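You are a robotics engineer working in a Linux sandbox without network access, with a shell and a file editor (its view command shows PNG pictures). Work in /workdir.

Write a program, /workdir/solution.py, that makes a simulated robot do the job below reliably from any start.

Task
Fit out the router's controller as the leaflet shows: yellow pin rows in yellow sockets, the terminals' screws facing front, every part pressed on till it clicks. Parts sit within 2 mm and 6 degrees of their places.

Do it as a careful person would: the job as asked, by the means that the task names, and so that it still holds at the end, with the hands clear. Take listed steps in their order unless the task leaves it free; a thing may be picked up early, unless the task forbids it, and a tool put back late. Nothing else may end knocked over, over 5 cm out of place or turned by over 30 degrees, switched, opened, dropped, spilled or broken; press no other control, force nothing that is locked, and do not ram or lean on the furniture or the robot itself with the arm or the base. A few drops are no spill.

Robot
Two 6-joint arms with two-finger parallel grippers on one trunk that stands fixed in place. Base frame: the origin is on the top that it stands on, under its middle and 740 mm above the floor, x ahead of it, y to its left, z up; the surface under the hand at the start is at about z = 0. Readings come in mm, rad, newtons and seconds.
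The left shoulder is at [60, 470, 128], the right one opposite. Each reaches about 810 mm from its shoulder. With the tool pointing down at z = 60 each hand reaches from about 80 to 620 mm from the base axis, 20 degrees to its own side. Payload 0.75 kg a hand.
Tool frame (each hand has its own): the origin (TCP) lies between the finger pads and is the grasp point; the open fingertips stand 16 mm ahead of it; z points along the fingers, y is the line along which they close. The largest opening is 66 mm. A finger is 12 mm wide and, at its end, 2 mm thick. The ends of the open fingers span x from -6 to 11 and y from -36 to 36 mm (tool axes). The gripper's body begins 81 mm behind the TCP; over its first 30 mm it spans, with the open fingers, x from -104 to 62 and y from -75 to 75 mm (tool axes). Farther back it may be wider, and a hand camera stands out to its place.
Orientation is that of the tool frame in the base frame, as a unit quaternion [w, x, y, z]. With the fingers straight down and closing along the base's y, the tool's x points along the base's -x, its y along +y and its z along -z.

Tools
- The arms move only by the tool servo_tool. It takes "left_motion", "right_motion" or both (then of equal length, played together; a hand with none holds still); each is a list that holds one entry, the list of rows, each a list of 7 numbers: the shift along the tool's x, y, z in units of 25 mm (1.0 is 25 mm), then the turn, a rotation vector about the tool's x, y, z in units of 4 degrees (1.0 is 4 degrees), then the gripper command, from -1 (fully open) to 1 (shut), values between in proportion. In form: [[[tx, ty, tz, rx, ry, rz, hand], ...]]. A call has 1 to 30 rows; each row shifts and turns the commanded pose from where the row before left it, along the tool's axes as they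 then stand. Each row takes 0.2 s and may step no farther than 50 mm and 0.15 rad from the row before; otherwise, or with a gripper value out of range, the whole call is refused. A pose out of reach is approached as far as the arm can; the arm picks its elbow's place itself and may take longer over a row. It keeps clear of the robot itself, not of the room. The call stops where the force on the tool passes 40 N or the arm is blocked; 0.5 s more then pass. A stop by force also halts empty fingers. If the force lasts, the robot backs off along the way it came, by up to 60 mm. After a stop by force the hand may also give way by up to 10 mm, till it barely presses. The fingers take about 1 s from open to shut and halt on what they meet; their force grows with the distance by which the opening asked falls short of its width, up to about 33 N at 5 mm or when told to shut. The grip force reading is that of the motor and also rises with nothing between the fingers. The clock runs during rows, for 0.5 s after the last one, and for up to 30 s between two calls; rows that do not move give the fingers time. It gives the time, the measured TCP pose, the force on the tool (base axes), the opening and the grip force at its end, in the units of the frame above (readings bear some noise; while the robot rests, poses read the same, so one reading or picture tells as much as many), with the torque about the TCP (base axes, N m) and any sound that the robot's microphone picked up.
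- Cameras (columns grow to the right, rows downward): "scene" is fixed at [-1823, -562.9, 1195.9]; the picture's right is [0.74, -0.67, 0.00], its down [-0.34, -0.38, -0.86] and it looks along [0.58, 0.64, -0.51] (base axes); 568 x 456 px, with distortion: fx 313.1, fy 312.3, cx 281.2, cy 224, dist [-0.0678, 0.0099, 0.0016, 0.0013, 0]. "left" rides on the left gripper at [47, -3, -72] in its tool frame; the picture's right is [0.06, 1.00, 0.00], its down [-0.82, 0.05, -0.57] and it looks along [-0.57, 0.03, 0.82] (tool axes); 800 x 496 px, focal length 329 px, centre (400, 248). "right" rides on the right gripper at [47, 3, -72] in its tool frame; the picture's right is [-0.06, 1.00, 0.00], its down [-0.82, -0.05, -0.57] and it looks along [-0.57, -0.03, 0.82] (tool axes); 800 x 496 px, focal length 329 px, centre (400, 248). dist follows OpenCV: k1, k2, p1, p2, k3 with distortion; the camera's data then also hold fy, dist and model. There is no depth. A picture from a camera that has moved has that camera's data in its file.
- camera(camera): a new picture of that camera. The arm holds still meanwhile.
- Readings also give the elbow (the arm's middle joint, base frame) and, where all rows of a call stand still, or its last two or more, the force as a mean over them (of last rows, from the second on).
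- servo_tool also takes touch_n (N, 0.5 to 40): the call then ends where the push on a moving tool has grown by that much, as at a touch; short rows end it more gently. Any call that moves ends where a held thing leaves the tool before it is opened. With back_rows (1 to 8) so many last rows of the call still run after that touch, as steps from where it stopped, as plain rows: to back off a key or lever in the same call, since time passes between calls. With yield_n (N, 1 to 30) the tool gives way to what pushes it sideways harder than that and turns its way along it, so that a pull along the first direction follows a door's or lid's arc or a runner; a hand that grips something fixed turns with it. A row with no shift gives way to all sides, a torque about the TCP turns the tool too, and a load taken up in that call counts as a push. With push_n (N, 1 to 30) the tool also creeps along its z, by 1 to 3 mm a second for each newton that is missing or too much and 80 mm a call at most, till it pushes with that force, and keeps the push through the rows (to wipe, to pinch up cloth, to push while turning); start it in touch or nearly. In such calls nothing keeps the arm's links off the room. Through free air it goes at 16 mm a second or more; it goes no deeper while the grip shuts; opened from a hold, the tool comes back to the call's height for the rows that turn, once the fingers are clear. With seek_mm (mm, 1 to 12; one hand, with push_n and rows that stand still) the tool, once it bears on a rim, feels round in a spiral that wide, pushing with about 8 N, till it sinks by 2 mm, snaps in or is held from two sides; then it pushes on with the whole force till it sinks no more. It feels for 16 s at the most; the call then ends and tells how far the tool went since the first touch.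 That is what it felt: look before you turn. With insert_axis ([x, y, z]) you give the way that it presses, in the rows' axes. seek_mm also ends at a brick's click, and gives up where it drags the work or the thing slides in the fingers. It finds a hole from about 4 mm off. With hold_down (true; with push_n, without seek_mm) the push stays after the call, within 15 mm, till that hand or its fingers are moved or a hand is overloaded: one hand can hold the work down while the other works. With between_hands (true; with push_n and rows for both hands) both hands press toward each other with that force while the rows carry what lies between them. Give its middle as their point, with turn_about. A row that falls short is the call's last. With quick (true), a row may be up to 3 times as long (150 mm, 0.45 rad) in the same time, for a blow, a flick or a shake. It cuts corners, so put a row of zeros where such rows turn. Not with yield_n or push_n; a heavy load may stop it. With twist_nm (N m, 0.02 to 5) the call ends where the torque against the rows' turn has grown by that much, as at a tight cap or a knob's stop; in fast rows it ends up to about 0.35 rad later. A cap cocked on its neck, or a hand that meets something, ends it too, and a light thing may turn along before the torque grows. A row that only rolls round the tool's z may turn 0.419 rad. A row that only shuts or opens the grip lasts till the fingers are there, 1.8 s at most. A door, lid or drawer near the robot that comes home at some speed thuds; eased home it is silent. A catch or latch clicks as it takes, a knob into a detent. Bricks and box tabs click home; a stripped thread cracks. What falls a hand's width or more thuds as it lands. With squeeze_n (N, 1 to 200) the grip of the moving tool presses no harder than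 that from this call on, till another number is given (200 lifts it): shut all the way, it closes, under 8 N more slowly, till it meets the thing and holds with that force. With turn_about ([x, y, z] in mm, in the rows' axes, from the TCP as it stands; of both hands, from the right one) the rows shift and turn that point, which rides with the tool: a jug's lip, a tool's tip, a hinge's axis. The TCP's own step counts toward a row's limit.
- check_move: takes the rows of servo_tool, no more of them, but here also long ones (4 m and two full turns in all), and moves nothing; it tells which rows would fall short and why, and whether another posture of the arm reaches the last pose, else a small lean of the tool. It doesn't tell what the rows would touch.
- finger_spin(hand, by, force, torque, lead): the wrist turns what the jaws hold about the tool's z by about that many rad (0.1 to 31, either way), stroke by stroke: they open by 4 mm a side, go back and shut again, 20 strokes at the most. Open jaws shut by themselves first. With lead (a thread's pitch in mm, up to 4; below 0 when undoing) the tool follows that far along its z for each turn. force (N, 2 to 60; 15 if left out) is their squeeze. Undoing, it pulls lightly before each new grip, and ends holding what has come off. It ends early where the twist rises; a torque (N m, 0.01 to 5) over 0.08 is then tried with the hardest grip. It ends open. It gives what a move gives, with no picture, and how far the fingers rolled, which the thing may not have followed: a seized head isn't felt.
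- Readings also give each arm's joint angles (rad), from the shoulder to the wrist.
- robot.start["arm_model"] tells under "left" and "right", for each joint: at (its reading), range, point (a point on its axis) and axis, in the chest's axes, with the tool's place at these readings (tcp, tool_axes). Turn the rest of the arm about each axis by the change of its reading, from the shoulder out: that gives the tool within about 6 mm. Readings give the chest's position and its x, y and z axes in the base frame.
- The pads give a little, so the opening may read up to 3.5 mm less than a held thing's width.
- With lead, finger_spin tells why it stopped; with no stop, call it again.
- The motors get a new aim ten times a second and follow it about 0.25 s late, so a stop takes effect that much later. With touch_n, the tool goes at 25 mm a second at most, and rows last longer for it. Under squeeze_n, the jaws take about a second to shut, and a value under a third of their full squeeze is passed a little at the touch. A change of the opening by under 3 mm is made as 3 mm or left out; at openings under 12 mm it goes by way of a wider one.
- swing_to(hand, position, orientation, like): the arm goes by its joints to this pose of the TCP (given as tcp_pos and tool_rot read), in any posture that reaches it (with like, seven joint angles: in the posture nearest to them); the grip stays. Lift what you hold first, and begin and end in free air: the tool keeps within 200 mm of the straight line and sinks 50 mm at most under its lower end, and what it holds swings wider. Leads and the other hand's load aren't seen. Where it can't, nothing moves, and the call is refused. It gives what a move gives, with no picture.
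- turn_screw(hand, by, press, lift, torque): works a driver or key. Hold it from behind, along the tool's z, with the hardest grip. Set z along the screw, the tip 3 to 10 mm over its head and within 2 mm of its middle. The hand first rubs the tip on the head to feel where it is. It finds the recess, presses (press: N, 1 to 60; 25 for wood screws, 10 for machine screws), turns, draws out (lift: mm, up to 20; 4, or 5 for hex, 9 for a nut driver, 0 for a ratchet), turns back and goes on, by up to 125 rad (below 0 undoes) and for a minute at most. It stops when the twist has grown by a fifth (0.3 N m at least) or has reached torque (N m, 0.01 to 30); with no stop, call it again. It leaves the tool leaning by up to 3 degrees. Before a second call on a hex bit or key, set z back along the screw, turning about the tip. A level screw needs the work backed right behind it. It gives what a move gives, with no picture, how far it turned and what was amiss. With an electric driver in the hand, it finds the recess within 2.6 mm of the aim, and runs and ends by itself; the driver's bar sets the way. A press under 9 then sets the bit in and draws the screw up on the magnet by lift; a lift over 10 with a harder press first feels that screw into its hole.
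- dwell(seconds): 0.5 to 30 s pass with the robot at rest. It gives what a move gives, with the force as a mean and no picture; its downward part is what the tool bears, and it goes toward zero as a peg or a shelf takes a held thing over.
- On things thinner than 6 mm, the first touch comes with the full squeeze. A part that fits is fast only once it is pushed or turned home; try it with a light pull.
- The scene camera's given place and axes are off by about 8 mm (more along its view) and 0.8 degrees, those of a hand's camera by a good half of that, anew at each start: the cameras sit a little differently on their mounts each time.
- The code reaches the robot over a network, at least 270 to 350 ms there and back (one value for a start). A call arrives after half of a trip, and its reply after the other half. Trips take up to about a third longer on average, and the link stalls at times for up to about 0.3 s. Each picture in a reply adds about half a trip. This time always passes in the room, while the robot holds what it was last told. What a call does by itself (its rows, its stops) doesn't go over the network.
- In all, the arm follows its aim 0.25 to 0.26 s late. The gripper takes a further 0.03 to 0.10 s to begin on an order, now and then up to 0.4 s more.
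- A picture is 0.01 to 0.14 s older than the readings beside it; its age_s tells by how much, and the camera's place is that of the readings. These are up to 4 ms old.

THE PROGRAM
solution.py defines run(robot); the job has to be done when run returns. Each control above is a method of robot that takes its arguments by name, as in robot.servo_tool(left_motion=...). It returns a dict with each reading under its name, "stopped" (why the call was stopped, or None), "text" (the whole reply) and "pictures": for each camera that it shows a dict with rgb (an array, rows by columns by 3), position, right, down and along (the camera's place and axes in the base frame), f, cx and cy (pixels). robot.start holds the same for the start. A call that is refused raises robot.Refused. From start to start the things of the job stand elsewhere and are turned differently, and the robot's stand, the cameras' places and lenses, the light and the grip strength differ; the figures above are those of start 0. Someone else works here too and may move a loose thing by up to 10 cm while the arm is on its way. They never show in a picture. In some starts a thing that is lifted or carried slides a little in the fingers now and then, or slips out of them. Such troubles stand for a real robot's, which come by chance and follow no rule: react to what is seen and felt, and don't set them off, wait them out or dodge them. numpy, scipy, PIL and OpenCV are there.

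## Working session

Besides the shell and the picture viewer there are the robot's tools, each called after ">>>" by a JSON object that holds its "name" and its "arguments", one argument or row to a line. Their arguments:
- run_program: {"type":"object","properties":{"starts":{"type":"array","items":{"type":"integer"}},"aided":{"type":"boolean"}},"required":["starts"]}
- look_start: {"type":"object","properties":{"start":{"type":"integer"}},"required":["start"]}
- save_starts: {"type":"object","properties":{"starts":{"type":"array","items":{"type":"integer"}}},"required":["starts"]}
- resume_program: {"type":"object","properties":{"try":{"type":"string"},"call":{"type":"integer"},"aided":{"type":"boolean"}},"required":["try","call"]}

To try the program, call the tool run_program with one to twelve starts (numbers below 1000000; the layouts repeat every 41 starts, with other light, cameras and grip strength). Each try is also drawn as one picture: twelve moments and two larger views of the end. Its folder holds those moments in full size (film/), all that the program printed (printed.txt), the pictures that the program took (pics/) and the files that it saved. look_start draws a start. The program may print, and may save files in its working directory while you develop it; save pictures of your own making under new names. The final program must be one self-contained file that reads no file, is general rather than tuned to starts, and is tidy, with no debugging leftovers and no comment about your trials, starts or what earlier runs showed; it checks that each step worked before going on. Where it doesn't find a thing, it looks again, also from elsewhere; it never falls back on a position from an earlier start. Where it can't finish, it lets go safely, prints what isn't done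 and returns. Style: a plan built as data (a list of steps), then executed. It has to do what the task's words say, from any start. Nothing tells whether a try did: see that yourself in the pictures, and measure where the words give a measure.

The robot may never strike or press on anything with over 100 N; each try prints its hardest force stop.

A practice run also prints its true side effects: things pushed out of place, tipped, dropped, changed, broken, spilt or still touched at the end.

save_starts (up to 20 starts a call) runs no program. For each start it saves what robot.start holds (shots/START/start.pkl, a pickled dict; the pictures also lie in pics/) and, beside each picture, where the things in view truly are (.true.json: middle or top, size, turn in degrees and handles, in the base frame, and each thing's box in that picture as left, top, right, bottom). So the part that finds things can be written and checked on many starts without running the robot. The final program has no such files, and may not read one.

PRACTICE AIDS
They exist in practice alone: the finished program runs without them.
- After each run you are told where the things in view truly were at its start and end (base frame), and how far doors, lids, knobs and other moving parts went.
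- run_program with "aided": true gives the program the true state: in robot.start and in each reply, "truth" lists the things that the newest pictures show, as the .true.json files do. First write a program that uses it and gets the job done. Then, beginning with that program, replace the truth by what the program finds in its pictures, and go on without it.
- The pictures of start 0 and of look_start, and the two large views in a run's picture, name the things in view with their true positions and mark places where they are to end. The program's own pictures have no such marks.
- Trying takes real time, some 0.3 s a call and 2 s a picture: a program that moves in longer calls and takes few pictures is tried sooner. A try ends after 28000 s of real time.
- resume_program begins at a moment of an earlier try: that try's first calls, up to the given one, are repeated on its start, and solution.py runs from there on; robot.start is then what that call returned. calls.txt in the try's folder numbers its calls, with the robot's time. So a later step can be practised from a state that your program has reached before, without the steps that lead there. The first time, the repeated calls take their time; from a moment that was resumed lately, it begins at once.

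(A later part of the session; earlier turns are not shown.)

```bash
cd /workdir/dev; cat src/j_planner.py src/h_scene.py
```

```text
# ---------------------------------------------------------------- grasps

FINGERTIP = np.array([2.6, 0., 16.])


class Grasp:
    """A way to hold a part: the tool's pose in the part's frame, the width held, and how unsteady the hold is."""

    def __init__(self, T, width, cost=0.):
        self.T, self.width, self.cost = T, round(width, 1), cost

    def hand(self, *spares):
        return apply(self.T, np.concatenate([hand_corners(self.width + spares[0])]
                                            + [finger_corners(self.width + spare) for spare in spares[1:]]))


@functools.lru_cache(None)
def grasps(kind):
    """All ways in which the fingertips can lie on one of a part's pads."""
    found, hull, grid = [], Solids(kind.hull), np.linspace(-.95, .95, 20)
    angles = range(-30, 31, 15) if kind.stands else range(-180, 180, 15)
    for axis, pad, cost in kind.pads:
        middle, half, along = pad.mean(0), np.ptp(pad, axis=0) / 2, EYE[1 - axis]
        face = middle + half * (grid[:, None, None] * along + grid[:, None] * UP).reshape(-1, 3)
        for angle, across in itertools.product(np.radians(angles), (EYE[axis], -EYE[axis])):
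            ahead = along * np.sin(angle) - UP * np.cos(angle)
            R = np.array([np.cross(across, ahead), across, ahead]).T
            wide, width, deep = half @ np.abs(R) * [1, 2, 1]
            for depth, aside in itertools.product((3.3, 4.6, 6.5, 9, 12), (0,) if kind.stands else (0, -3.5, 3.5, -7, 7)):
                if depth > 2 * deep + 3 or abs(aside) > max(wide - 2, 0):
                    continue
                T = pose(R, middle + R @ ([aside, 0, depth - deep] - FINGERTIP))
                x, _, z = (FINGERTIP - apply(inv(T), face)).T
                touched = (z > 1.5) & (np.abs(x) < 4.7 + .28 * z)
                area = touched.mean() * 4 * half[2] * (half @ along)
                if area > 9 and Solids(apply(T, finger_corners(width + 1, front=17))).clearance(hull, 1) > 0:
                    found.append(Grasp(T, width, cost + 28 / area + .05 * abs(face[touched].mean(0) @ along)))
    spins = kind.twins[:len(kind.twins) // 2] if kind.shape.round[0] else kind.twins[:1]
    return [Grasp(spin @ grasp.T, grasp.width, grasp.cost) for spin in spins for grasp in found]


# ---------------------------------------------------------------- planning

EASY_LOW = np.array([-2.9, -1.7, .58, -2.9, .22, -2.92])
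EASY_HIGH = np.array([2.9, 1.16, 2.85, 2.9, 2.1, 2.92])
ROBOT = Solids(STAND)
OTHER = {'left': 'right', 'right': 'left'}
HOVER, STAND_OFF = 38., 60.
MEETING_TURNS = [rz(a) @ ry(tilt) @ rz(roll - a) @ DOWN for tilt in (0, 22, 45, 68, 90)
                 for a in range(0, 360 if tilt else 1, 30) for roll in range(0, 360, 20)]
SHOVES = [(0, 8, 1), (90, 0, 0), (180, 8, .3), (270, 0, 0)]  # the hand's turn to the way, the opening and the cost
MEETING_PLACES = [(x, y, 175) for x in (210, 280) for y in (-90, 0, 90)]


def strain(q):
    """How near the joints are to their ends; infinite beyond them."""
    room = -np.ones(1) if q is None else np.minimum(q - EASY_LOW, EASY_HIGH - q)
    return np.inf if room.min() < 0 else float((np.maximum(1 - room / .3, 0) ** 2).sum())


def shortfall(value, wanted):
    return max(1 - value / wanted, 0) ** 2


def home(side):
    return pose(DOWN, (280, np.sign(SHOULDER[side][1]) * 390, 270))


class Option:
    """One arm's grasp of a part at some place, the opening to come and go with, and what speaks against it.

    approach is the tool's pose in the part's frame before the fingers shut; seat and twin tell where the part goes.
    """

    def __init__(self, cost, side, grasp, opening):
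        self.cost, self.side, self.grasp, self.opening = cost, side, grasp, opening
        self.approach, self.seat, self.twin = grasp.T, None, None


def cheapest_first(options):
    return sorted(filter(None, options), key=lambda option: option.cost)


class Planner:
    """Works out grasps, hand-overs, views and routes that keep clear of everything known."""

    def __init__(self, scene, arms):
        self.scene, self.arms, self.calibration = scene, arms, scene.calibration

    def room(self, *without, arm=None):
        bodies = [SURROUNDINGS, STAND, self.scene.obstacles(*without, *(arm.part for arm in self.arms.values()))]
        if arm:
            bodies.append(arm.partner.bodies(arm.partner.q))
        return Solids(np.concatenate(bodies))

    def reach(self, side, *poses):
        return max(strain(self.calibration.joints(side, T)) for T in poses)

    def option(self, side, place, grasp, room, slack=0.):
        """How well a hand can be on a part that rests at this place, if it can."""
        T = place @ grasp.T
        if T[2, 2] > -.76 or strain(inverse(side, T @ shift(z=-10))) > 9 and norm(T[:3, 3] - SHOULDER[side]) > 720:
            return None
        cost = grasp.cost + 4 * (1 + T[2, 2]) + self.reach(side, T, T @ shift(z=-HOVER), shift(z=HOVER) @ T)
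        if cost == np.inf:
            return None
        cost += max(norm(T[:2, 3] - SHOULDER[side][:2]) - 540, 0) / 100
        body = Solids(apply(T, hand_corners(grasp.width + 8)[2:])).clearance(room, 15)
        tips = Solids([apply(T, finger_corners(grasp.width + spare)) for spare in (0, 4.5)]).clearance(room, 2)
        if body < 2 - slack or tips < .2 - slack:
            return None
        openings = []
        for spare, penalty in ((14, 0), (8.5, .35), (4.5, 1.2)):
            opening = min(grasp.width + spare, WIDEST)
            beside = Solids(apply(T, finger_corners(opening, front=13.5))).clearance(room, 3)
            openings.append((penalty + 2.5 * shortfall(beside, 2.7), opening))
            if beside > 2.5:
                break
        penalty, opening = min(openings)
        penalty += 4 * shortfall(Solids(apply(T, HAND_BODY)).clearance(ROBOT, 40), 40)
        return Option(cost + penalty + shortfall(body, 15) + .4 * shortfall(tips, 2), side, grasp, opening)

    def picks(self, side, part, place, slack):
        """The ways to take a part from a place; one that leans may be taken askew, as the fingers will right it."""
        room, options = self.room(part), []
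        for grasp in grasps(part.kind):
            slope = np.degrees(np.arcsin(np.clip((place @ grasp.T)[2, 1], -1, 1)))
            for skew in {0, np.clip(slope, -18, 18) * (8 < abs(slope) < 58)}:
                approach = grasp.T @ shift(z=13) @ pose(rx(skew)) @ shift(z=-13)
                option = self.option(side, place @ approach @ inv(grasp.T), grasp, room, slack)
                if option:
                    option.approach = approach
                    option.cost += abs(skew) / 14 + part.doubt(side, grasp)
                    options.append(option)
        return cheapest_first(options)

    def seating(self, side, grasp, seats, room, slack=0.):
        """The best of the seats for a part held in this way, if any can be reached."""
        options = []
        for seat in seats:
            for twin in seat.kind.twins:
                option = self.option(side, self.scene.fixture('board') @ seat.T @ twin, grasp, room, slack)
                if option:
                    option.seat, option.twin = seat, twin
                    option.cost += 10 * (1 + grasp.T[2, 2])
                    options.append(option)
        return min(options, key=lambda option: option.cost, default=None)

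    def tamping(self, part, spot):
        """The best way to set the fingertips on a spot of a part's top."""
        width, room = {'cover': 42, 'fan': 24}.get(part.kind.name, 0), self.room(part)
        above = np.r_[spot + [0, .52 * width], 100]
        top = np.r_[spot, 100 - part.kind.shape.cast(above, np.array([[1e-4, 1e-4, -1]]))[0][0]]
        tips = [Grasp(pose(rz(a) @ ry(tilt) @ DOWN, top) @ shift(*-FINGERTIP), width)
                for a in range(0, 360, 90) for tilt in (0, -15, 15)]
        options = cheapest_first(self.option(side, part.T, grasp, room, 2) for side in self.arms for grasp in tips)
        if not options:
            raise Trouble(f'the top of the {part.kind.name} cannot be reached')
        return options[0]

    def shoving(self, part):
        """How to push a part to where it can be gripped: an option with the fingers behind it, and the way."""
        room, floor, choices = self.room(part), self.scene.ground(part.centre), []
        place = shift(z=floor - part.hull[..., 2].min()) @ part.T
        hull = apply(place, part.kind.hull)
        for angle, length in itertools.product(range(0, 360, 45), (25, 50)):
            way = rz(angle) @ [length, 0, 0]
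            if Solids(np.concatenate([hull + t * way + UP for t in (.25, .5, .75, 1)])).clearance(room) < 0:
                continue
            picks = cheapest_first(pick for side in self.arms for pick in self.picks(side, part, shift(*way) @ place, 0))
            for (yaw, width, cost), tilt, cant in itertools.product(SHOVES, (-20, 0, 20), (-20, 0, 20)) if picks else ():
                T = pose(rz(angle) @ ry(tilt) @ rx(cant) @ rz(yaw) @ DOWN, part.centre) @ shift(*-FINGERTIP)
                T = shift(z=floor + .6 - apply(T, finger_corners(width + 4.5))[..., 2].min()) @ T
                while Solids(apply(T, finger_corners(width))).clearance(Solids(hull), 3) < 2.5:
                    T = shift(*-unit(way)) @ T
                grasp = Grasp(inv(place) @ T, width, cost + (tilt + 2 * abs(cant)) / 20)
                for side in self.arms:
                    option = self.option(side, place, grasp, room)
                    if option and all(self.option(side, shift(*t * way) @ place, grasp, room) for t in (.5, 1)):
                        remote = norm(part.centre + way - [260, 0, 0]) / 30
                        choices.append((picks[0].cost + option.cost + part.doubt(side, grasp) + remote, option, way))
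        if not choices:
            raise Trouble(f'there is no way to take hold of the {part.kind.name}')
        return min(choices, key=lambda choice: choice[0])[1:]

    def seatings(self, side, part, seats):
        room = self.room(part)
        options = [self.seating(side, grasp, seats, room) for grasp in grasps(part.kind) if grasp.T[2, 2] < -.76]
        for option in filter(None, options):
            option.cost += part.doubt(side, option.grasp)
        return cheapest_first(options)

    def blocker(self, seats, held=None):
        """A loose part that is in the way of these seats, if there is one."""
        above = Solids([apply(self.scene.fixture('board') @ shift(z=z) @ seat.T, seat.kind.hull)
                        for seat in seats for z in (0, 15)])
        near = [(Solids(part.hull).clearance(above, 60), part) for part in self.scene.loose()
                if part.trust > .3 and part is not held]
        distance, part = min(near, key=lambda pair: pair[0], default=(60, None))
        ways = (self.seatings(side, Part(seats[0].kind), seats) for side in self.arms)
        return part if distance < 8 or (distance < 60 and not any(ways)) else None

    @staticmethod
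    def crossing(giver, taker):
        """The cost of two hands holding one part at once, and the opening that the second comes with."""
        if giver.T[:3, 2] @ taker.T[:3, 2] > .4:
            return np.inf, None
        first, choices = Solids(giver.hand(2, 9)), []
        for spare, penalty in ((14, 0), (9, .35)):
            hand = taker.hand(spare, 2)
            fingers = Solids(hand).clearance(first, 4)
            if fingers > .8:
                body = Solids(hand[4:-2]).clearance(first, 20)
                choices.append((penalty + 2.5 * shortfall(fingers, 4) + shortfall(body, 20), taker.width + spare))
            if not .8 < fingers < 3:
                break
        return min(choices, default=(np.inf, None))

    def best_pair(self, firsts, seconds, tries=2500):
        """The cheapest pair of a giver's and a taker's option, with the taker's opening for the hand-over."""
        best = (np.inf, None, None, None)
        pairs = [(a.cost + b.cost, a, b) for a in firsts for b in seconds if a.grasp.T[:3, 2] @ b.grasp.T[:3, 2] < .4]
        for cost, a, b in sorted(pairs, key=lambda pair: pair[0])[:tries]:
            if cost > best[0] - .15:
                break
            extra, opening = self.crossing(a.grasp, b.grasp)
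            if cost + extra < best[0]:
                best = cost + extra, a, b, opening
        return best

    def from_table(self, part, place, seats):
        """The best way to pick a part up, counting what has to follow: its cost and the option."""
        ways, room = [], self.room(part)
        sunk = self.scene.ground(apply(place, part.kind.shape.middle)) - apply(place, part.kind.hull)[..., 2].min()
        place = shift(z=np.clip(sunk, 0, 6)) @ place
        for slack in (0, 1.2, 2.4):
            picks = {side: self.picks(side, part, place, slack) for side in self.arms}
            if any(picks.values()):
                break
        for side, options in picks.items():
            for pick in options:
                if ways and pick.cost + pick.grasp.cost > min(way[0] for way in ways):
                    break
                seating = self.seating(side, pick.grasp, seats, room) if pick.grasp.T[2, 2] < -.76 else None
                ways.append((pick.cost + (seating.cost if seating else 12 + pick.cost), pick))
        for side, options in picks.items():
            if options and not part.kind.stands and min(way[0] for way in ways) > 6:
                cost, pick, _, _ = self.best_pair(options, self.seatings(OTHER[side], part, seats))
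                ways.append((cost + 3, pick))
        return min(ways, key=lambda way: way[0], default=(np.inf, None))

    def free_spots(self, part):
        """Level places with room around them, those that both hands reach well first."""
        room, spots = self.room(), []
        size = part.kind.shape.radius + 3
        for x, y in itertools.product(range(90, 460, 30), range(-360, 361, 30)):
            corners = block((x - size, x + size), (y - size, y + size), (0, 1))
            level = self.scene.ground(corners[0])
            if all(self.scene.ground(corner) == level for corner in corners[:4]):
                near = np.maximum(room.low - [x, y, 0], [x, y, 0] - room.high)[room.high[:, 2] > level + 1, :2]
                spare = norm(np.maximum(near, 0)).min() - size
                if spare > 0 and norm(self.scene.fixture('board')[:2, 3] - [x, y]) > 120:
                    spots.append((6 * shortfall(spare, 50) + np.hypot((x - 240) / 200, y / 130), (x, y, level)))
        return [spot for _, spot in sorted(spots)]

    def depot(self, arm, grasp):
        """Where and how to lay a held part down so that it is easy to take from there: its pose, and the option."""
        part, room, choices = arm.part, self.room(), []
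        middle, seats = part.kind.shape.middle, self.scene.open_seats(part.kind)
        turns = [*(STANDING[::6] if part.kind.stands else FLAT[::3]),
                 *(rz(a) @ DOWN @ grasp.T[:3, :3].T for a in range(0, 360, 90))]
< truncated lines 274-361 >
...T, T @ shift(z=-60), shift(z=110) @ T,
                     shift(*(70 * unit(home(arm.side)[:3, 3] - T[:3, 3]) + 50 * UP)) @ T]
            return [q for q in (self.calibration.joints(arm.side, T) for T in moves) if strain(q) < np.inf]

        @functools.lru_cache(None)
        def clear(i, j):
            for q in np.linspace(nodes[i], nodes[j], 3 + int(np.abs(nodes[i] - nodes[j]) @ [30, 30, 22, 12, 12, 7]))[1:]:
                at = self.calibration.tool(arm.side, q)
                need = min([20] + [had - 2.5 + .25 * max(gap(T, at)[0] - 4, 0) for T, had in ends])
                if Solids(arm.bodies(q)).clearance(room, 21) < need:
                    return False
            return True

        leaving, coming = around(ends[0][0]), around(ends[1][0])
        hubs = [np.r_[inverse(arm.side, shift(x, -np.sign(SHOULDER[arm.side][1]) * y) @ home(arm.side))[:5], roll]
                for x, y in ((0, 0), (-50, 170)) for roll in ((arm.q[5] + goal[5]) / 2, arm.q[5], goal[5])]
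        nodes, first = [arm.q, goal, *leaving, *hubs, *coming], np.cumsum([2, len(leaving), len(hubs), len(coming)])
        stages = [[()] + [(i,) for i in range(a, b)] for a, b in zip(first, first[1:])]
        paths = [(0, *a, *b, *c, 1) for a, b, c in itertools.product(*stages)]
        paths.sort(key=lambda path: sum(.4 + np.abs(nodes[i] - nodes[j]).max() for i, j in zip(path, path[1:])))
        for path in paths:
            if all(clear(i, j) for i, j in zip(path, path[1:])):
                return [nodes[i] for i in path[1:]]
        trees, chance = ({0: (0,)}, {1: (1,)}), np.random.default_rng(len(nodes))
        for turn in range(1200):
            tree, other = trees[turn % 2], trees[1 - turn % 2]
            i = chance.choice(list(tree))
            nodes.append(nodes[i] + chance.normal(0, [1, .7, 1, 1.5, 1.5, 1.5]) * chance.choice([.04, .12, .3]))
            new = len(nodes) - 1
            if strain(nodes[new]) < np.inf and clear(i, new):
                tree[new] = tree[i] + (new,)
                j = min(other, key=lambda j: norm(nodes[j] - nodes[new]))
                if clear(new, j):
                    path = tree[new] + other[j][::-1]
                    return [nodes[i] for i in (path[::-1] if turn % 2 else path)[1:]]
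        raise Trouble(f'the {arm.side} arm has no clear way')


# ---------------------------------------------------------------- what lies on the table

PLATES = {'board': (BOARD, 'board', (124, 190), 10, range(-12, 13, 4)),
          'mat': (MAT, 'mat', (170, 190), 10, range(-12, 13, 4)),
          'cover': (KINDS['cover'].shape, 'cream', (88, 196), 3, range(0, 180, 5))}
BOARD_HULL = np.concatenate([BOARD.corners[:-20],
                             [block(*slab(12.2, 24.4, 10, 18.6, y)) + [-50, 0, 0] for y in (68, 24, -20, -66)]])
LEAFLET_HULL = np.array([[[x, y, z] for z, xs in ((0, (0, 193)), (266, (134, 140)))
                          for x in xs for y in (-211, 211)]], float)


class Part:
    """One of the kit's parts. socket is the seating that it was last let go at; seat is set once it is home."""

    def __init__(self, kind, sighting=None):
        self.kind, self.facing = kind, 0.
        self.socket = self.seat = None
        self.failures, self.passes, self.tamps, self.snags, self.tried = 0, 0, 0, 0, []
        self.T = self.found_at = self.distance = self.trust = None
        if sighting:
            self.update(sighting)

    def update(self, sighting):
        self.T, self.distance, self.trust = sighting.T, sighting.distance, sighting.trust

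    def face(self, shot):
        """Weigh up on which side a terminal's screws show, and turn its pose round if they are on the other."""
        shape, turned = self.kind.shape, self.T @ pose(rz(180))
        pixels, colours, area = patch(shape, self.T, shot)
        bare = SUITS[MATERIAL[self.kind.colours[0]], colours]
        for sign, T in ((1, self.T), (-1, turned)):
            screws = (painted(shape, T, shot, pixels) == MATERIAL['screw']) & (colours >= 0)
            self.facing += sign * area * (.7 - bare[screws]).sum() / 20
        if self.facing < 0:
            self.T, self.facing = turned, -self.facing

    def doubt(self, side, grasp):
        """What speaks against a grasp because much the same one has been tried on this part before."""
        return 1.5 * sum(side == other and gap(T, grasp.T)[1] < 20 for other, T in self.tried)

    @property
    def centre(self):
        return apply(self.T, self.kind.shape.middle)

    @property
    def hull(self):
        return apply(self.T, self.kind.hull)


class Scene:
    """The fixtures and the parts, as the pictures have shown them."""

    def __init__(self):
        self.calibration = Calibration()
        self.mounts, self.greys, self.parts, self.mistaken = {}, {}, [], []
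        self.leaflet = None

    def fixture(self, name):
        return self.calibration.mark(name) if name in self.calibration.marks else None

    def goal(self, seating):
        return self.fixture('board') @ seating.seat.T @ seating.twin

    def obstacles(self, *without):
        bodies = [apply(T, hull) for T, hull in ((self.fixture('board'), BOARD_HULL), (self.fixture('mat'), MAT.corners),
                                                 (self.leaflet, LEAFLET_HULL)) if T is not None]
        return np.concatenate([NOTHING] + bodies + [part.hull for part in self.parts if part not in without])

    def ground(self, point):
        for name, half in (('board', (62, 95)), ('mat', (85, 95))):
            T = self.fixture(name)
            if T is not None and (np.abs(apply(inv(T), point)[:2]) < half).all():
                return 10.
        return 0.

    def place(self, shot, others=NOTHING):
        shot.place(self.calibration.tool(shot.side, shot.q), self.mounts[shot.side], others)

    def sight(self, name, shot, T, covariance, reaches):
        """Fit a flat thing to a picture and, if it is borne out, let it improve the calibration."""
        shape = PLATES[name][0]
        others = np.concatenate([NOTHING] + [part.hull for part in self.parts if part.kind.shape is not shape])
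        turns = (0, 180) if name == 'cover' else (0,)
        fits = [shot.fit(shape, T @ pose(rz(a)), covariance, reaches, others) for a in turns]
        T, covariance, edges = max(fits, key=lambda found: found[2])
        if edges < .5 or np.trace(covariance[:3, :3]) > 2:
            return None
        self.calibration.note(name, shape, shot, T, covariance)
        return T

    def calibrate(self, shots):
        """Find board, mat and cover in the pictures and fit the arms' errors to them."""
        self.calibration.sightings.clear()
        for shot in shots:
            self.place(shot)
            for name, (_, colour, size, height, turns) in PLATES.items():
                T, score = find_plate([shot], SUITS[MATERIAL[colour]], size, height, turns)
                if score > (.55 if name == 'cover' else .3):
                    self.sight(name, shot, T, spread(15, 3), (12, 12, 9, 7, 5, 3, 2, 2))
        for _ in range(2):
            self.calibration.solve(6)
            self.calibration.sightings.clear()
            for shot in shots:
                self.place(shot)
                for name in list(self.calibration.marks):
                    self.sight(name, shot, self.fixture(name), spread(8, 2), (9, 6, 4, 3, 2, 2))
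        self.calibration.solve(4)
        for shot in shots:
            self.place(shot)

    def find_leaflet(self, shots):
        """The leaflet's foot looks like the wall's, so the best line at each distance is tried and the outline decides."""
        paper = np.maximum(SUITS[MATERIAL['cream']], 1 - GROUND)
        found = []
        for near in np.arange(self.fixture('board')[0, 3] + 70, 640, 45):
            T, score = find_plate(shots, paper, (36, 420), 0, range(-24, 25, 2), near, near + 45)
            T = T @ shift(-18) @ SHEET_LEAN
            for reach in (9, 6, 4):
                for shot in shots:
                    T = shot.fit(SHEET, T, spread([3, 3, .1], [.03, .03, .8]), (reach,))[0]
            edges = [shot.fit(SHEET, T, spread(4, 1), (8, 5, 3, 2))[2] for shot in shots]
            found.append((np.mean(np.sort(edges)[-3:]) + .3 * score, T @ inv(SHEET_LEAN)))
        self.leaflet = max(found, key=lambda pair: pair[0])[1]

    def rest(self, kind, T, shot):
        """Slide a pose along the line of sight till the part lies on what is under it, and level it if it nearly is."""
        middle = kind.shape.middle
        if kind.stands or norm(lean(T)) < .25:
            T = nudge(T, np.r_[0, 0, 0, lean(T)], apply(T, middle))
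        ray = apply(T, middle) - shot.camera[:3, 3]
        lowest = apply(T, kind.hull)[..., 2].min()
        raised, low = (shift(*(ray * (height - lowest) / min(ray[2], -20))) @ T for height in (10, 0))
        return raised if self.ground(apply(raised, middle)) else low

    def locate(self, kind, shot, centre, former=None, effort=1):
        """Search a picture for a part's pose near a point; with more effort, also around the runners-up."""
        shape, found = kind.shape, []
        sockets = self.board_mask(shot, kind, self.fixture('board'))

        def weigh(starts):
            for T in starts:
                seen = Sighting(kind, shot, self.rest(kind, T, shot), spread(3, 2 if kind.stands else 7), T)
                seen.score *= 1 - .15 * np.clip((np.degrees(norm(lean(seen.T))) - 12) / 8, 0, 1) - .04 * (seen.T[2, 2] < -.9)
                if kind.name == 'fuse':  # the board's yellow sockets look much like it
                    body = shot.covered(apply(seen.T, kind.hull[0]))
                    own = min((body & ~sockets).sum() / (.45 * body.sum() + 1), 1)
                    seen.score, seen.trust = min(seen.score, own * seen.score), own * seen.trust
                found.append(seen)
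            return max(found, key=lambda seen: seen.score)

        starts = [] if former is None else [former]
        if kind.stands:
            best = weigh(starts + sweep(shape, shot, centre, STANDING, 16, 24 if kind.name == 'cover' else 12, 5))
            return weigh([best.T, best.T @ pose(rz(180))])
        best = weigh(starts + sweep(shape, shot, centre, FLAT, 14, 12, 6)
                     + sweep(shape, shot, centre, LEANING, 14, 12, 1 + 2 * effort))
        tried = []
        for _ in range(effort):
            fresh = [seen for seen in found if all(gap(seen.T, T)[1] > 12 for T in tried)]
            if not fresh or (tried and best.trust > .7):
                break
            tried.append(max(fresh, key=lambda seen: seen.score).T)
            best = weigh(sweep(shape, shot, apply(tried[-1], shape.middle), NEARBY @ tried[-1][:3, :3], 4, 17, 3))
        return best

    def spots(self, kind, shot, masked):
        """Where patches of a part's colours lie that nothing known accounts for."""
        mask = np.isin(LIKELIEST[shot.index], [MATERIAL[colour] for colour in kind.colours]) & ~masked
        count, labels = cv2.connectedComponents(cv2.dilate(mask.astype(np.uint8), np.ones((5, 5), np.uint8)))
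        areas, us, vs = (np.bincount(labels[mask], weights, count) for weights in (None, columns, rows))
        found = []
        for i in np.flatnonzero(areas > 12):
            pixel = np.array([us[i], vs[i]]) / areas[i]
            point = shot.ground(pixel, self.ground(shot.ground(pixel, 20)) + (14 if kind.stands else 9))
            far = norm(point - shot.camera[:3, 3])
            size = areas[i] * (far / FOCAL) ** 2
            if kind.area < size < 5 * kind.shape.radius ** 2 and -40 < point[0] < 660 and abs(point[1]) < 500 and far < 520:
                found.append(point)
        return found

    def board_mask(self, shot, kind, board):
        """The pixels where the board itself has a part's colours."""
        alike = {'black': list(COLOURS), 'green': ['teal'], 'red': ['orange']}.get(kind.colours[0], [])
        alike += ['gold', 'yellow', 'orange'] * bool({'yellow', 'orange'} & set(kind.colours)) + list(kind.colours)
        pieces = np.isin(BOARD.material[:-1], [MATERIAL[m] for m in alike])
        pieces &= (BOARD.half[:, 0] < 25) | (kind.colours[0] == 'black')
        return shot.covered(apply(board, BOARD.corners[pieces]), 4)

    def loose(self, kind=None):
        return [part for part in self.parts if not part.seat and kind in (None, part.kind)]

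    def forget(self, part):
        self.parts.remove(part)
        self.mistaken.append(part)

    def open_seats(self, kind):
        return [seat for seat in SEATS if seat.kind is kind and all(part.seat is not seat for part in self.parts)]

    def notice(self, shot, least=.15):
        """Add the parts that a picture shows for the first time, or better than before."""
        fixed = shot.covered(np.concatenate([apply(self.leaflet, LEAFLET_HULL), STAND]), 3) | (shot.hidden > 0)
        for kind in filter(self.open_seats, KINDS.values()):
            known = shot.covered([body for part in self.parts if part.trust > .65 or part.seat for body in part.hull], 4)
            complete = sum(part.trust > .65 for part in self.loose(kind)) >= len(self.open_seats(kind))
            for point in self.spots(kind, shot, fixed | known | self.board_mask(shot, kind, self.fixture('board'))):
                part = Part(kind, self.locate(kind, shot, point))
                doubtful = complete or any(other.kind is kind and norm(other.centre - part.centre) < 15
                                           for other in self.mistaken)
                rivals = [other for other in self.parts if norm(other.centre - part.centre) < 13 + 7 * (other.kind is kind)]
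                claims = [2 if other.seat else other.trust + .15 * (other.trust > .7) for other in rivals]
                if part.trust > max([.55 if doubtful else least] + claims):
                    self.parts = [other for other in self.parts if other not in rivals] + [part]
        for kind in KINDS.values():
            ranked, wanted = sorted(self.loose(kind), key=lambda part: -part.trust), len(self.open_seats(kind))
            spare = ranked[wanted + any(part.trust < .6 for part in ranked[:wanted]):]
            self.parts = [part for part in self.parts if part not in spare or (wanted and part.trust > .55)]

    def follow(self, part, shot, covariance, span, others=NOTHING, turns=(EYE,)):
        """A fresh sighting of a part that is near where it was thought to be, perhaps after one of some turns."""
        shape, cells = part.kind.shape, 26 if part.kind.name == 'cover' else 17
        found = [Sighting(part.kind, shot, part.T, covariance, None, others)]
        for T in sweep(shape, shot, part.centre, [R @ part.T[:3, :3] for R in turns], span, cells, min(len(turns), 3)):
            moved = apply(shift(*apply(T, shape.middle) - part.centre), others)
            found.append(Sighting(part.kind, shot, part.T if len(turns) == 1 else T, covariance, T, moved))
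        return max(found, key=lambda seen: seen.score)
```

```bash
cd /workdir/dev; cat src/l_job.py
```

```text
# ---------------------------------------------------------------- handling the parts

PROBES = np.array([(0, 0), (0, 0), (0, .9), (0, -.9), (.9, 0), (-.9, 0)])
FORCES = (9, 13, 16, 19, 23, 28, 33, 38)
SLOPE = np.radians(4.5)


def askew(stands):
    """Whether a part's height over its place and its slope call for another push."""
    return stands[0] > 3.5 or norm(stands[1:]) > SLOPE


class Fitter(Cell):
    """Picks parts up, passes them from hand to hand and presses them into their seats."""

    def steer(self, arm, part, approach, backs, span):
        """Bring a hand to a pose on a part, looking at the part before each stretch of the way."""
        giver = arm.partner
        for back in backs:
            shot, tilt = self.look(arm, masking=False), .1 if part.T[2, 2] > UPRIGHT else span / 3
            covariance, fingers = spread(span / 4, [tilt, tilt, span / 3]), NOTHING
            if giver.part:
                hand = part.T @ inv(giver.hold)
                covariance = along(hand, spread(span / 4, [1, span / 4, 1]))
                fingers = apply(hand, finger_outline(giver.opening + 2))
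            seen = self.scene.follow(part, shot, covariance, span, fingers)
            DEBUG('close_in', shot, kind=part.kind, seen=seen, before=part.T)
            if seen.trust < .22 or gap(seen.T, part.T)[1] > 15:
                raise Trouble(f'the {part.kind.name} is not as expected')
            part.T, span = seen.T, 5
            arm.slide(part.T @ approach @ shift(z=-back))

    def take(self, arm, part, option):
        """Close the fingers on a part, once they are in their place; a move that overshoots shows less friction."""
        goal, width = part.T @ option.approach, option.grasp.width
        miss = unstep(inv(goal) @ arm.tool)
        for _ in range(4):
            if (np.abs(miss[:3]) < [1.3, 1.5, 1.]).all():
                break
            arm.slide(goal, free=False)
            before, miss = miss, unstep(inv(goal) @ arm.tool)
            if before[:3] @ miss[:3] < 0:
                arm.band[1:3] *= .75
        if arm.partner.part and miss[2] < -3:
            raise Trouble(f'the fingers have stopped short of the {part.kind.name}')
        arm.grip(0)
        DEBUG('gripped', None, opening=arm.opening, width=width, miss=miss[:3])
        if not max(width - 4.5, .6) < arm.opening < width + 2.5:
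            raise Trouble(f'the grip on the {part.kind.name} is not right')
        arm.part, arm.hold = part, inv(option.grasp.T @ step(miss * ALONG_PADS))

    def release(self, arm, opening, back=HOVER):
        arm.part = None
        arm.grip(opening)
        arm.slide(arm.tool @ shift(z=-back))

    def pick(self, part, option):
        arm = self.arms[option.side]
        DEBUG('PICK', None, kind=part.kind, side=arm.side, cost=option.cost, at=part.centre.round(), tilt=np.degrees(np.arccos(min(part.T[2, 2],1))), width=option.grasp.width, opening=option.opening, lean=np.degrees(np.arccos(min(1,-(part.T @ option.approach)[2, 2]))))
        arm.width = option.opening
        self.travel(arm, part.T @ option.approach @ shift(z=-HOVER))
        self.steer(arm, part, option.approach, (15, 0), 10)
        self.take(arm, part, option)
        if not part.socket:
            part.found_at = part.T
        try:
            arm.slide(shift(z=HOVER) @ arm.tool)
        except Trouble:
            if arm.opening < 1:
                raise
            arm.part, part.snags = None, part.snags + 1
            if part.snags > 2:
                self.scene.forget(part)
            raise Trouble(f'the {part.kind.name} is caught on something')
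        self.inspect(arm, fresh=True)

    def hand_over(self, giver, option, opening):
        taker, part = giver.partner, giver.part
        DEBUG('PASS', None, kind=part.kind, side=taker.side, cost=option.cost, width=option.grasp.width, opening=opening)
        self.travel(giver, self.planner.meeting(giver, taker, option.grasp))
        self.inspect(giver)
        taker.width = opening
        self.travel(taker, part.T @ option.approach @ shift(z=-STAND_OFF), False)
        self.steer(taker, part, option.approach, (32, 15, 0), 15)
        self.take(taker, part, option)
        self.release(giver, giver.opening + 10, STAND_OFF)
        self.park(giver)
        self.inspect(taker, fresh=True)

    def put_down(self, arm):
        part = arm.part
        place, option = self.planner.depot(arm, arm.grasp)
        DEBUG('PUT', None, kind=part.kind, side=arm.side, place=f6(place))
        self.travel(arm, shift(z=HOVER) @ place @ inv(arm.hold))
        arm.slide(shift(z=-1) @ place @ inv(arm.hold), free=False)
        part.T, part.trust, part.socket = place, .7, None
        self.release(arm, option.opening)

    def touch(self, part, option, depth):
        """Bring the fingertips to a part, aiming so much lower; gives the arm."""
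        arm = self.arms[option.side]
        arm.width = option.grasp.width
        self.travel(arm, part.T @ option.approach @ shift(z=-HOVER))
        self.steer(arm, part, option.approach, (15, 6), 6)
        arm.slide(shift(z=-depth) @ part.T @ option.approach, free=False)
        return arm

    def let_off(self, arm):
        arm.slide(arm.tool @ shift(z=-HOVER))
        arm.grip(arm.width + 20)

    def shove(self, part):
        """Push a part that can't be gripped where it lies into the open."""
        option, way = self.planner.shoving(part)
        DEBUG('SHOVE', None, kind=part.kind, side=option.side, cost=option.cost, way=way)
        part.tried.append((option.side, option.grasp.T))
        arm = self.touch(part, option, 0)
        arm.slide(shift(*way) @ part.T @ option.approach, free=False)
        arm.slide(shift(*-4 * unit(way)) @ arm.tool, free=False)
        part.T = shift(*way - 8 * unit(way)) @ part.T
        self.let_off(arm)

    def push(self, arm, point, depth, forces=FORCES):
        """Press till it clicks, gives by the depth or slips sideways, harder only if it stays put; tells of a click."""
        start, clicks, forces, moved = arm.tool[:3, 3], arm.clicks, list(forces), np.zeros(3)
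        try:
            while forces and arm.clicks == clicks and -moved[2] < depth and norm(moved[:2]) < 2.5:
                force, height = forces[0], moved[2]
                arm.press(force, point, (-moved[0], -moved[1], -1))
                DEBUG('pressed', None, force=force, clicks=arm.clicks - clicks, z=arm.tool[2, 3])
                moved = arm.tool[:3, 3] - start
                if moved[2] > height - .8:
                    forces.pop(0)
            if arm.clicks > clicks:
                arm.press(min(force, 13), point)
            arm.press(0, point)
        except Trouble:
            pass
        return arm.clicks > clicks

    def insert(self, arm, option):
        """Set the held part on its socket and press it, till it clicks or at least stands well in."""
        part, seat, clicks = arm.part, option.seat, arm.clicks
        board, place, drift, watcher = self.scene.fixture('board'), seat.T @ option.twin, np.zeros(2), None

        def goal(height, aside):
            if not self.planner.option(arm.side, self.scene.goal(option), arm.grasp, self.planner.room(), 3):
                raise Trouble(f'the {part.kind.name} has slid in the fingers')
            return board @ shift(*aside, seat.entry + height) @ place @ inv(arm.hold)

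        def inside(miss):
            return miss[:, 2].max() < seat.entry - 2.5 and norm(miss[:, :2].mean(0)) < 1.8

        self.travel(arm, goal(22, drift))
        for attempt, probe in enumerate(PROBES):
            if attempt == (0 if part.kind.name in ('cover', 'fuse') else 1):
                watcher = self.post(arm)
            if not attempt:
                board = self.gauge(arm, option, board, watcher)[0]
            arm.slide(goal(7, probe + drift))
            board = self.gauge(arm, option, board, watcher)[0]
            for allowed in (.7, .8, .9, 1.1, 1.4, 1.8):
                arm.slide(goal(2.5, probe + drift))
                arm.slide(goal(-2.5, probe + drift), free=False)
                if arm.clicks > clicks:
                    return
                miss = self.gauge(arm, option, board, watcher)[1]
                if norm(miss[:, :2] - probe).max() < allowed or inside(miss):
                    break
                drift -= .5 * np.clip(miss[:, :2].mean(0) - probe, -1.5, 1.5)
            else:
                break
            for forces in (FORCES[:5], FORCES[4:]) if attempt < 4 else (FORCES,):
                if self.push(arm, part.centre, seat.entry + 2, forces):
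                    return
                if not inside(self.gauge(arm, option, board, watcher)[1]):
                    break
            else:
                return
        raise Trouble(f'the {part.kind.name} does not go in')

    def tamp(self, part, height, slope=np.zeros(2)):
        """Press on a part in its socket with the fingertips: on its middle, or gently on its high side till that is level.

        Gives the arm, and whether it clicked.
        """
        spot = .85 * np.abs(part.kind.foot[:, :2]).max(0) * unit(slope)
        part.T = self.scene.goal(part.socket) @ shift(z=height) @ pose(rot(np.array([slope[1], -slope[0], 0])))
        part.tamps += 1
        option = self.planner.tamping(part, spot)
        DEBUG('TAMP', None, kind=part.kind, side=option.side, cost=option.cost, spot=spot)
        clicks = self.arms[option.side].clicks
        arm = self.touch(part, option, 2)
        if arm.clicks == clicks:
            depth, forces = (slope @ spot, FORCES[:2 + part.tamps]) if slope.any() else (8, FORCES)
            self.push(arm, apply(arm.tool, FINGERTIP), depth, forces)
        self.let_off(arm)
        return arm, arm.clicks > clicks

    def level(self, part, arm=None):
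        """See that a part that is home stands level; a fault that two views agree on is pressed out."""
        lines, views = [], []
        for _ in range(8):
            stands, arm = self.check(arm or self.observe(part, lines), part), None
            DEBUG('STANDS', None, kind=part.kind, stands=np.r_[stands[0], np.degrees(stands[1:])] if stands is not None else None)
            if stands is None:
                continue
            views.append(stands)
            stands = np.median(views, 0)
            if not askew(stands):
                return
            if sum(map(askew, views)) > 1:
                self.tamp(part, stands[0], stands[1:] * (norm(stands[1:]) > SLOPE and not part.kind.stands))
                lines, views = [], []
        print(f'The {part.kind.name} could not be seen to stand level.')

    def finish(self, part, arm, clicked):
        """Make sure that a part that has been let go in its socket is home."""
        if not clicked:
            arm, clicked = self.tamp(part, 2)
        DEBUG('SEATED', None, clicked=clicked)
        if not clicked:
            stands = self.check(self.observe(part, []), part)
            if stands is None or stands[0] > 1.2 or part.tamps < 2:
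                raise Trouble(f'the {part.kind.name} has not clicked')
        part.seat, part.T = part.socket.seat, self.scene.goal(part.socket)
        self.level(part, arm if clicked and part.kind.name != 'cover' else None)

    def seat(self, arm, option):
        part, clicks = arm.part, arm.clicks
        DEBUG('SEAT', None, kind=part.kind, side=arm.side, cost=option.cost, y=option.seat.T[1, 3], opening=option.opening, tool=f6(option.twin @ inv(arm.hold)))
        part.socket, part.tamps = option, 0
        try:
            self.insert(arm, option)
        except Trouble:
            if arm.clicks == clicks:
                raise
        self.release(arm, option.opening)
        self.finish(part, arm, arm.clicks > clicks)

    def fetch(self, seats):
        """Pick up a part for these seats, or else what is in the way; one that stands in its socket is pressed first."""
        part, boxed_in = self.planner.blocker(seats) or self.find(seats[0].kind), []
        while part:
            before = part.T
            stands = self.check(self.observe(part, []), part) if part.socket else None
            if stands is None:
                part.T, part.socket = before, None
                self.examine(part)
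            elif part.tamps < 2:
                return self.finish(part, None, False)
            else:
                part.T = part.T @ shift(z=stands[0])
            option = self.planner.from_table(part, part.T, self.scene.open_seats(part.kind))[1]
            part.failures += 1
            if option:
                part.tried.append((option.side, option.grasp.T))
                part.passes = 0
                return self.pick(part, option)
            boxed_in.append(part)
            near = [other for other in self.scene.loose() if other not in boxed_in and norm(other.centre - part.centre) < 60]
            part = min(near, key=lambda other: norm(other.centre - boxed_in[-1].centre), default=None)
        return self.shove(boxed_in[0])

    def advance(self, seats):
        """Take the next step toward filling one of these seats."""
        arm = next((arm for arm in self.arms.values() if arm.part), None)
        if arm is None:
            return self.fetch(seats)
        part, planner = arm.part, self.planner
        part.passes += 1
        if part.kind is not seats[0].kind or planner.blocker(seats, part):
            return self.put_down(arm)
        if part.passes > 4:  # something that has gone unnoticed may be in the way
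            self.put_down(arm)
            return self.scan(part.kind, self.scene.fixture('board')[:3, 3], .42)
        direct = planner.seating(arm.side, arm.grasp, seats, planner.room(), 1.5)
        if not part.kind.stands and part.passes < 4 and (direct is None or direct.cost > 4 + part.passes):
            cost, _, option, opening = planner.best_pair([Option(0, arm.side, arm.grasp, 0)],
                                                         planner.seatings(arm.partner.side, part, seats))
            if option and (direct is None or cost + 3 < direct.cost):
                part.tried.append((option.side, option.grasp.T))
                return self.hand_over(arm, option, opening)
        if direct is None:
            return self.put_down(arm)
        part.passes += 1
        return self.seat(arm, direct)

    def recover(self):
        """After a mishap: find out what the hands hold, and back them off from whatever they are near."""
        for arm in sorted(self.arms.values(), key=lambda arm: bool(arm.part)):
            part = arm.part
            try:
                if part:
                    arm.grip(0)
                    if arm.opening < 1:
                        print(f'The {part.kind.name} has slipped out of the fingers.')
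                        arm.part, part.T = None, shift(z=self.scene.ground(part.centre) + 8 - part.centre[2]) @ part.T
                if not arm.part and arm.width == 0:
                    arm.grip(arm.opening + 10)
                if Solids(arm.bodies(arm.q)).clearance(self.planner.room(arm=arm)) < 12:
                    arm.slide(shift(z=25) @ arm.tool if arm.part else arm.tool @ shift(z=-HOVER))
                if arm.part:
                    self.inspect(arm)
            except MISHAPS as trouble:
                print(f'While backing off, {trouble}.')

    def attempt(self, action, subject):
        try:
            action(subject)
        except MISHAPS as trouble:
            print(f'Backing off: {trouble}.')
            self.recover()

    def fit(self, name):
        """Fill all seats of one kind of part."""
        scene, kind = self.scene, KINDS[name]
        for _ in range(25 * len(scene.open_seats(kind))):
            if scene.open_seats(kind):
                self.attempt(self.advance, scene.open_seats(kind))
        if scene.open_seats(kind):
            raise Trouble(f'the {name} could not be fitted')
        scene.parts = [part for part in scene.parts if part not in scene.loose(kind)]

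    def review(self):
        """Look at every fitted part once more, as fitting its neighbours may have tilted it."""
        for part in [part for part in self.scene.parts if part.seat]:
            self.attempt(self.level, part)

    def withdraw(self):
        """Lay down whatever is still held and take both hands away."""
        for arm in list(self.arms.values()) * 2:
            try:
                if arm.part:
                    self.put_down(arm)
                self.park(arm)
            except MISHAPS:
                self.recover()
```

```bash
cd /workdir/dev; sed -n 255,366p src/j_planner.py
```

```text
        """Level places with room around them, those that both hands reach well first."""
        room, spots = self.room(), []
        size = part.kind.shape.radius + 3
        for x, y in itertools.product(range(90, 460, 30), range(-360, 361, 30)):
            corners = block((x - size, x + size), (y - size, y + size), (0, 1))
            level = self.scene.ground(corners[0])
            if all(self.scene.ground(corner) == level for corner in corners[:4]):
                near = np.maximum(room.low - [x, y, 0], [x, y, 0] - room.high)[room.high[:, 2] > level + 1, :2]
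                spare = norm(np.maximum(near, 0)).min() - size
                if spare > 0 and norm(self.scene.fixture('board')[:2, 3] - [x, y]) > 120:
                    spots.append((6 * shortfall(spare, 50) + np.hypot((x - 240) / 200, y / 130), (x, y, level)))
        return [spot for _, spot in sorted(spots)]

    def depot(self, arm, grasp):
        """Where and how to lay a held part down so that it is easy to take from there: its pose, and the option."""
        part, room, choices = arm.part, self.room(), []
        middle, seats = part.kind.shape.middle, self.scene.open_seats(part.kind)
        turns = [*(STANDING[::6] if part.kind.stands else FLAT[::3]),
                 *(rz(a) @ DOWN @ grasp.T[:3, :3].T for a in range(0, 360, 90))]
        for rank, spot in enumerate(self.free_spots(part)):
            for R in turns:
                points = (part.kind.hull.reshape(-1, 3) - middle) @ R.T
                lowest = points[:, 2].min()
                fall = max(lowest - 1 - ((apply(grasp.T, finger_corners(grasp.width + 4.5)) - middle) @ R[2]).min(), 0)
                place = pose(R, np.add(spot, (fall - lowest) * UP) - R @ middle)
                option = self.option(arm.side, place, grasp, room, 1.5) if fall < 20 else None
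                if option:
                    footing = np.ptp(points[points[:, 2] < lowest + 2.5, :2] @ R[:2], axis=0)
                    option.cost += .1 * rank + 12 * (np.sort(footing)[1] < -.6 * lowest) + 2 * (R[2, 2] < .9) + 3 * fall
                    choices.append((place, option))
            if choices and rank > 2:
                break
        best, back = [], None if choices else self.option(arm.side, part.found_at, grasp, room, 3)
        if back:
            return part.found_at, back
        for place, option in sorted(choices, key=lambda choice: choice[1].cost):
            if len(best) < 6 and all(gap(place, other)[1] > 40 for _, other, _ in best):
                best.append((option.cost + min(self.from_table(part, place, seats)[0], 40), place, option))
        if not best:
            raise Trouble(f'there is no room to lay the {part.kind.name} down')
        return min(best, key=lambda choice: choice[0])[1:]

    def meeting(self, giver, taker, grasp):
        """Where to hold a part so that the other hand can take it with this grasp: the giver's readings."""
        between, choices = inv(grasp.T) @ inv(giver.hold), []
        for R, place in itertools.product(MEETING_TURNS, MEETING_PLACES):
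            T = pose(R, place)
            given = T @ between
            if given[2, 2] < .3 and given[1, 2] * SHOULDER[giver.side][1] < 150:
                qs = inverse(taker.side, T), inverse(giver.side, given)
                cost = sum(map(strain, qs))
                if cost < np.inf:
                    choices.append((cost + .5 * R[2, 2] + sum(.1 * q[3] ** 2 + .03 * q[5] ** 2 + .5 * shortfall(q[4], .9)
                                                              for q in qs), T, given))
        room = self.room()
        for _, T, given in sorted(choices, key=lambda choice: choice[0])[:60]:
            if (self.reach(taker.side, T, T @ shift(z=-STAND_OFF)) < 1.5
                    and self.reach(giver.side, given, given @ shift(z=-STAND_OFF)) < 1.5):
                qs = self.calibration.joints(giver.side, given), self.calibration.joints(taker.side, T)
                a, b = giver.bodies(qs[0]), taker.bodies(qs[1])
                if (min(Solids(a).clearance(room), Solids(b).clearance(room)) > 24
                        and min(Solids(a[:1]).clearance(Solids(b)), Solids(b[:1]).clearance(Solids(a))) > 24):
                    return qs[0]
        raise Trouble('the hands cannot meet')

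    def view(self, centre, distances, earlier, part=None, holder=None):
        """An arm and its readings for a clear, slanting look at a place, unlike the earlier directions.

        A part that is held is looked at by the other arm, from low down and across the holder's line of sight.
        """
        choices, arms, tilts = [], self.arms.values(), (-25, -10, 5, 20, 35)
        room = screen = self.room(part)
        if holder:
            arms, tilts = [holder.partner], (20, 30, 40)
            now = holder.bodies(holder.q)
            screen = Solids(np.concatenate([room.corners, now[:1], now[3:-len(part.kind.hull)]]))
            room = Solids(np.concatenate([room.corners, now + 15 * UP, now - 25 * UP, now - HOVER * holder.tool[:3, 2]]))
        points = centre + (CORNERS * [40, 40, 0] if part is None else
                           .35 * np.ptp(part.kind.shape.points, axis=0) * CORNERS @ part.T[:3, :3].T)
        for arm, yaw, tilt, distance in itertools.product(arms, range(-180, 180, 20), tilts, distances):
            R, mount = rz(yaw) @ ry(-tilt) @ DOWN, self.scene.mounts[arm.side]
            line = R @ ry(-28) @ UP
            T = pose(R, centre - distance * line - R @ mount[:3, 3])
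            q = self.calibration.joints(arm.side, T)
            if strain(q) < np.inf:
                cost = strain(q) + abs(tilt - 7) / 25 + .15 * np.abs(q - arm.q).sum()
                cost += norm(T[:2, 3] - SHOULDER[arm.side][:2]) / 400
                cost += sum(2 * shortfall(norm(line - other), .7) for other in earlier)
                cost += distance / (100 if holder else 15)
                if holder:
                    cost += 6 * (1 - abs(line @ holder.tool[:3, 1]))
                elif part and 'terminal' in part.kind.name:
                    cost += 1.5 * (1 - abs(line @ part.T[:3, 0]))
                choices.append((cost + 4 * screen.hide((T @ mount)[:3, 3], points).mean(), arm, q, line))
        for _, arm, q, line in sorted(choices, key=lambda choice: choice[0]):
            bodies = Solids(arm.bodies(q, WIDEST))
            if bodies.clearance(room) > 16 and bodies.clearance(ROBOT, 40) > 30:
                return arm, q, line
        raise Trouble('there is no clear view')

    def route(self, arm, goal):
        """Joint readings to go through, one after the other, so as to keep clear of everything."""
        room = self.room(arm=arm)
        ends = [(self.calibration.tool(arm.side, q), Solids(arm.bodies(q)).clearance(room)) for q in (arm.q, goal)]

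        def around(T):
            moves = [shift(z=45) @ T, T @ shift(z=-60), shift(z=110) @ T,
                     shift(*(70 * unit(home(arm.side)[:3, 3] - T[:3, 3]) + 50 * UP)) @ T]
            return [q for q in (self.calibration.joints(arm.side, T) for T in moves) if strain(q) < np.inf]

        @functools.lru_cache(None)
        def clear(i, j):
```

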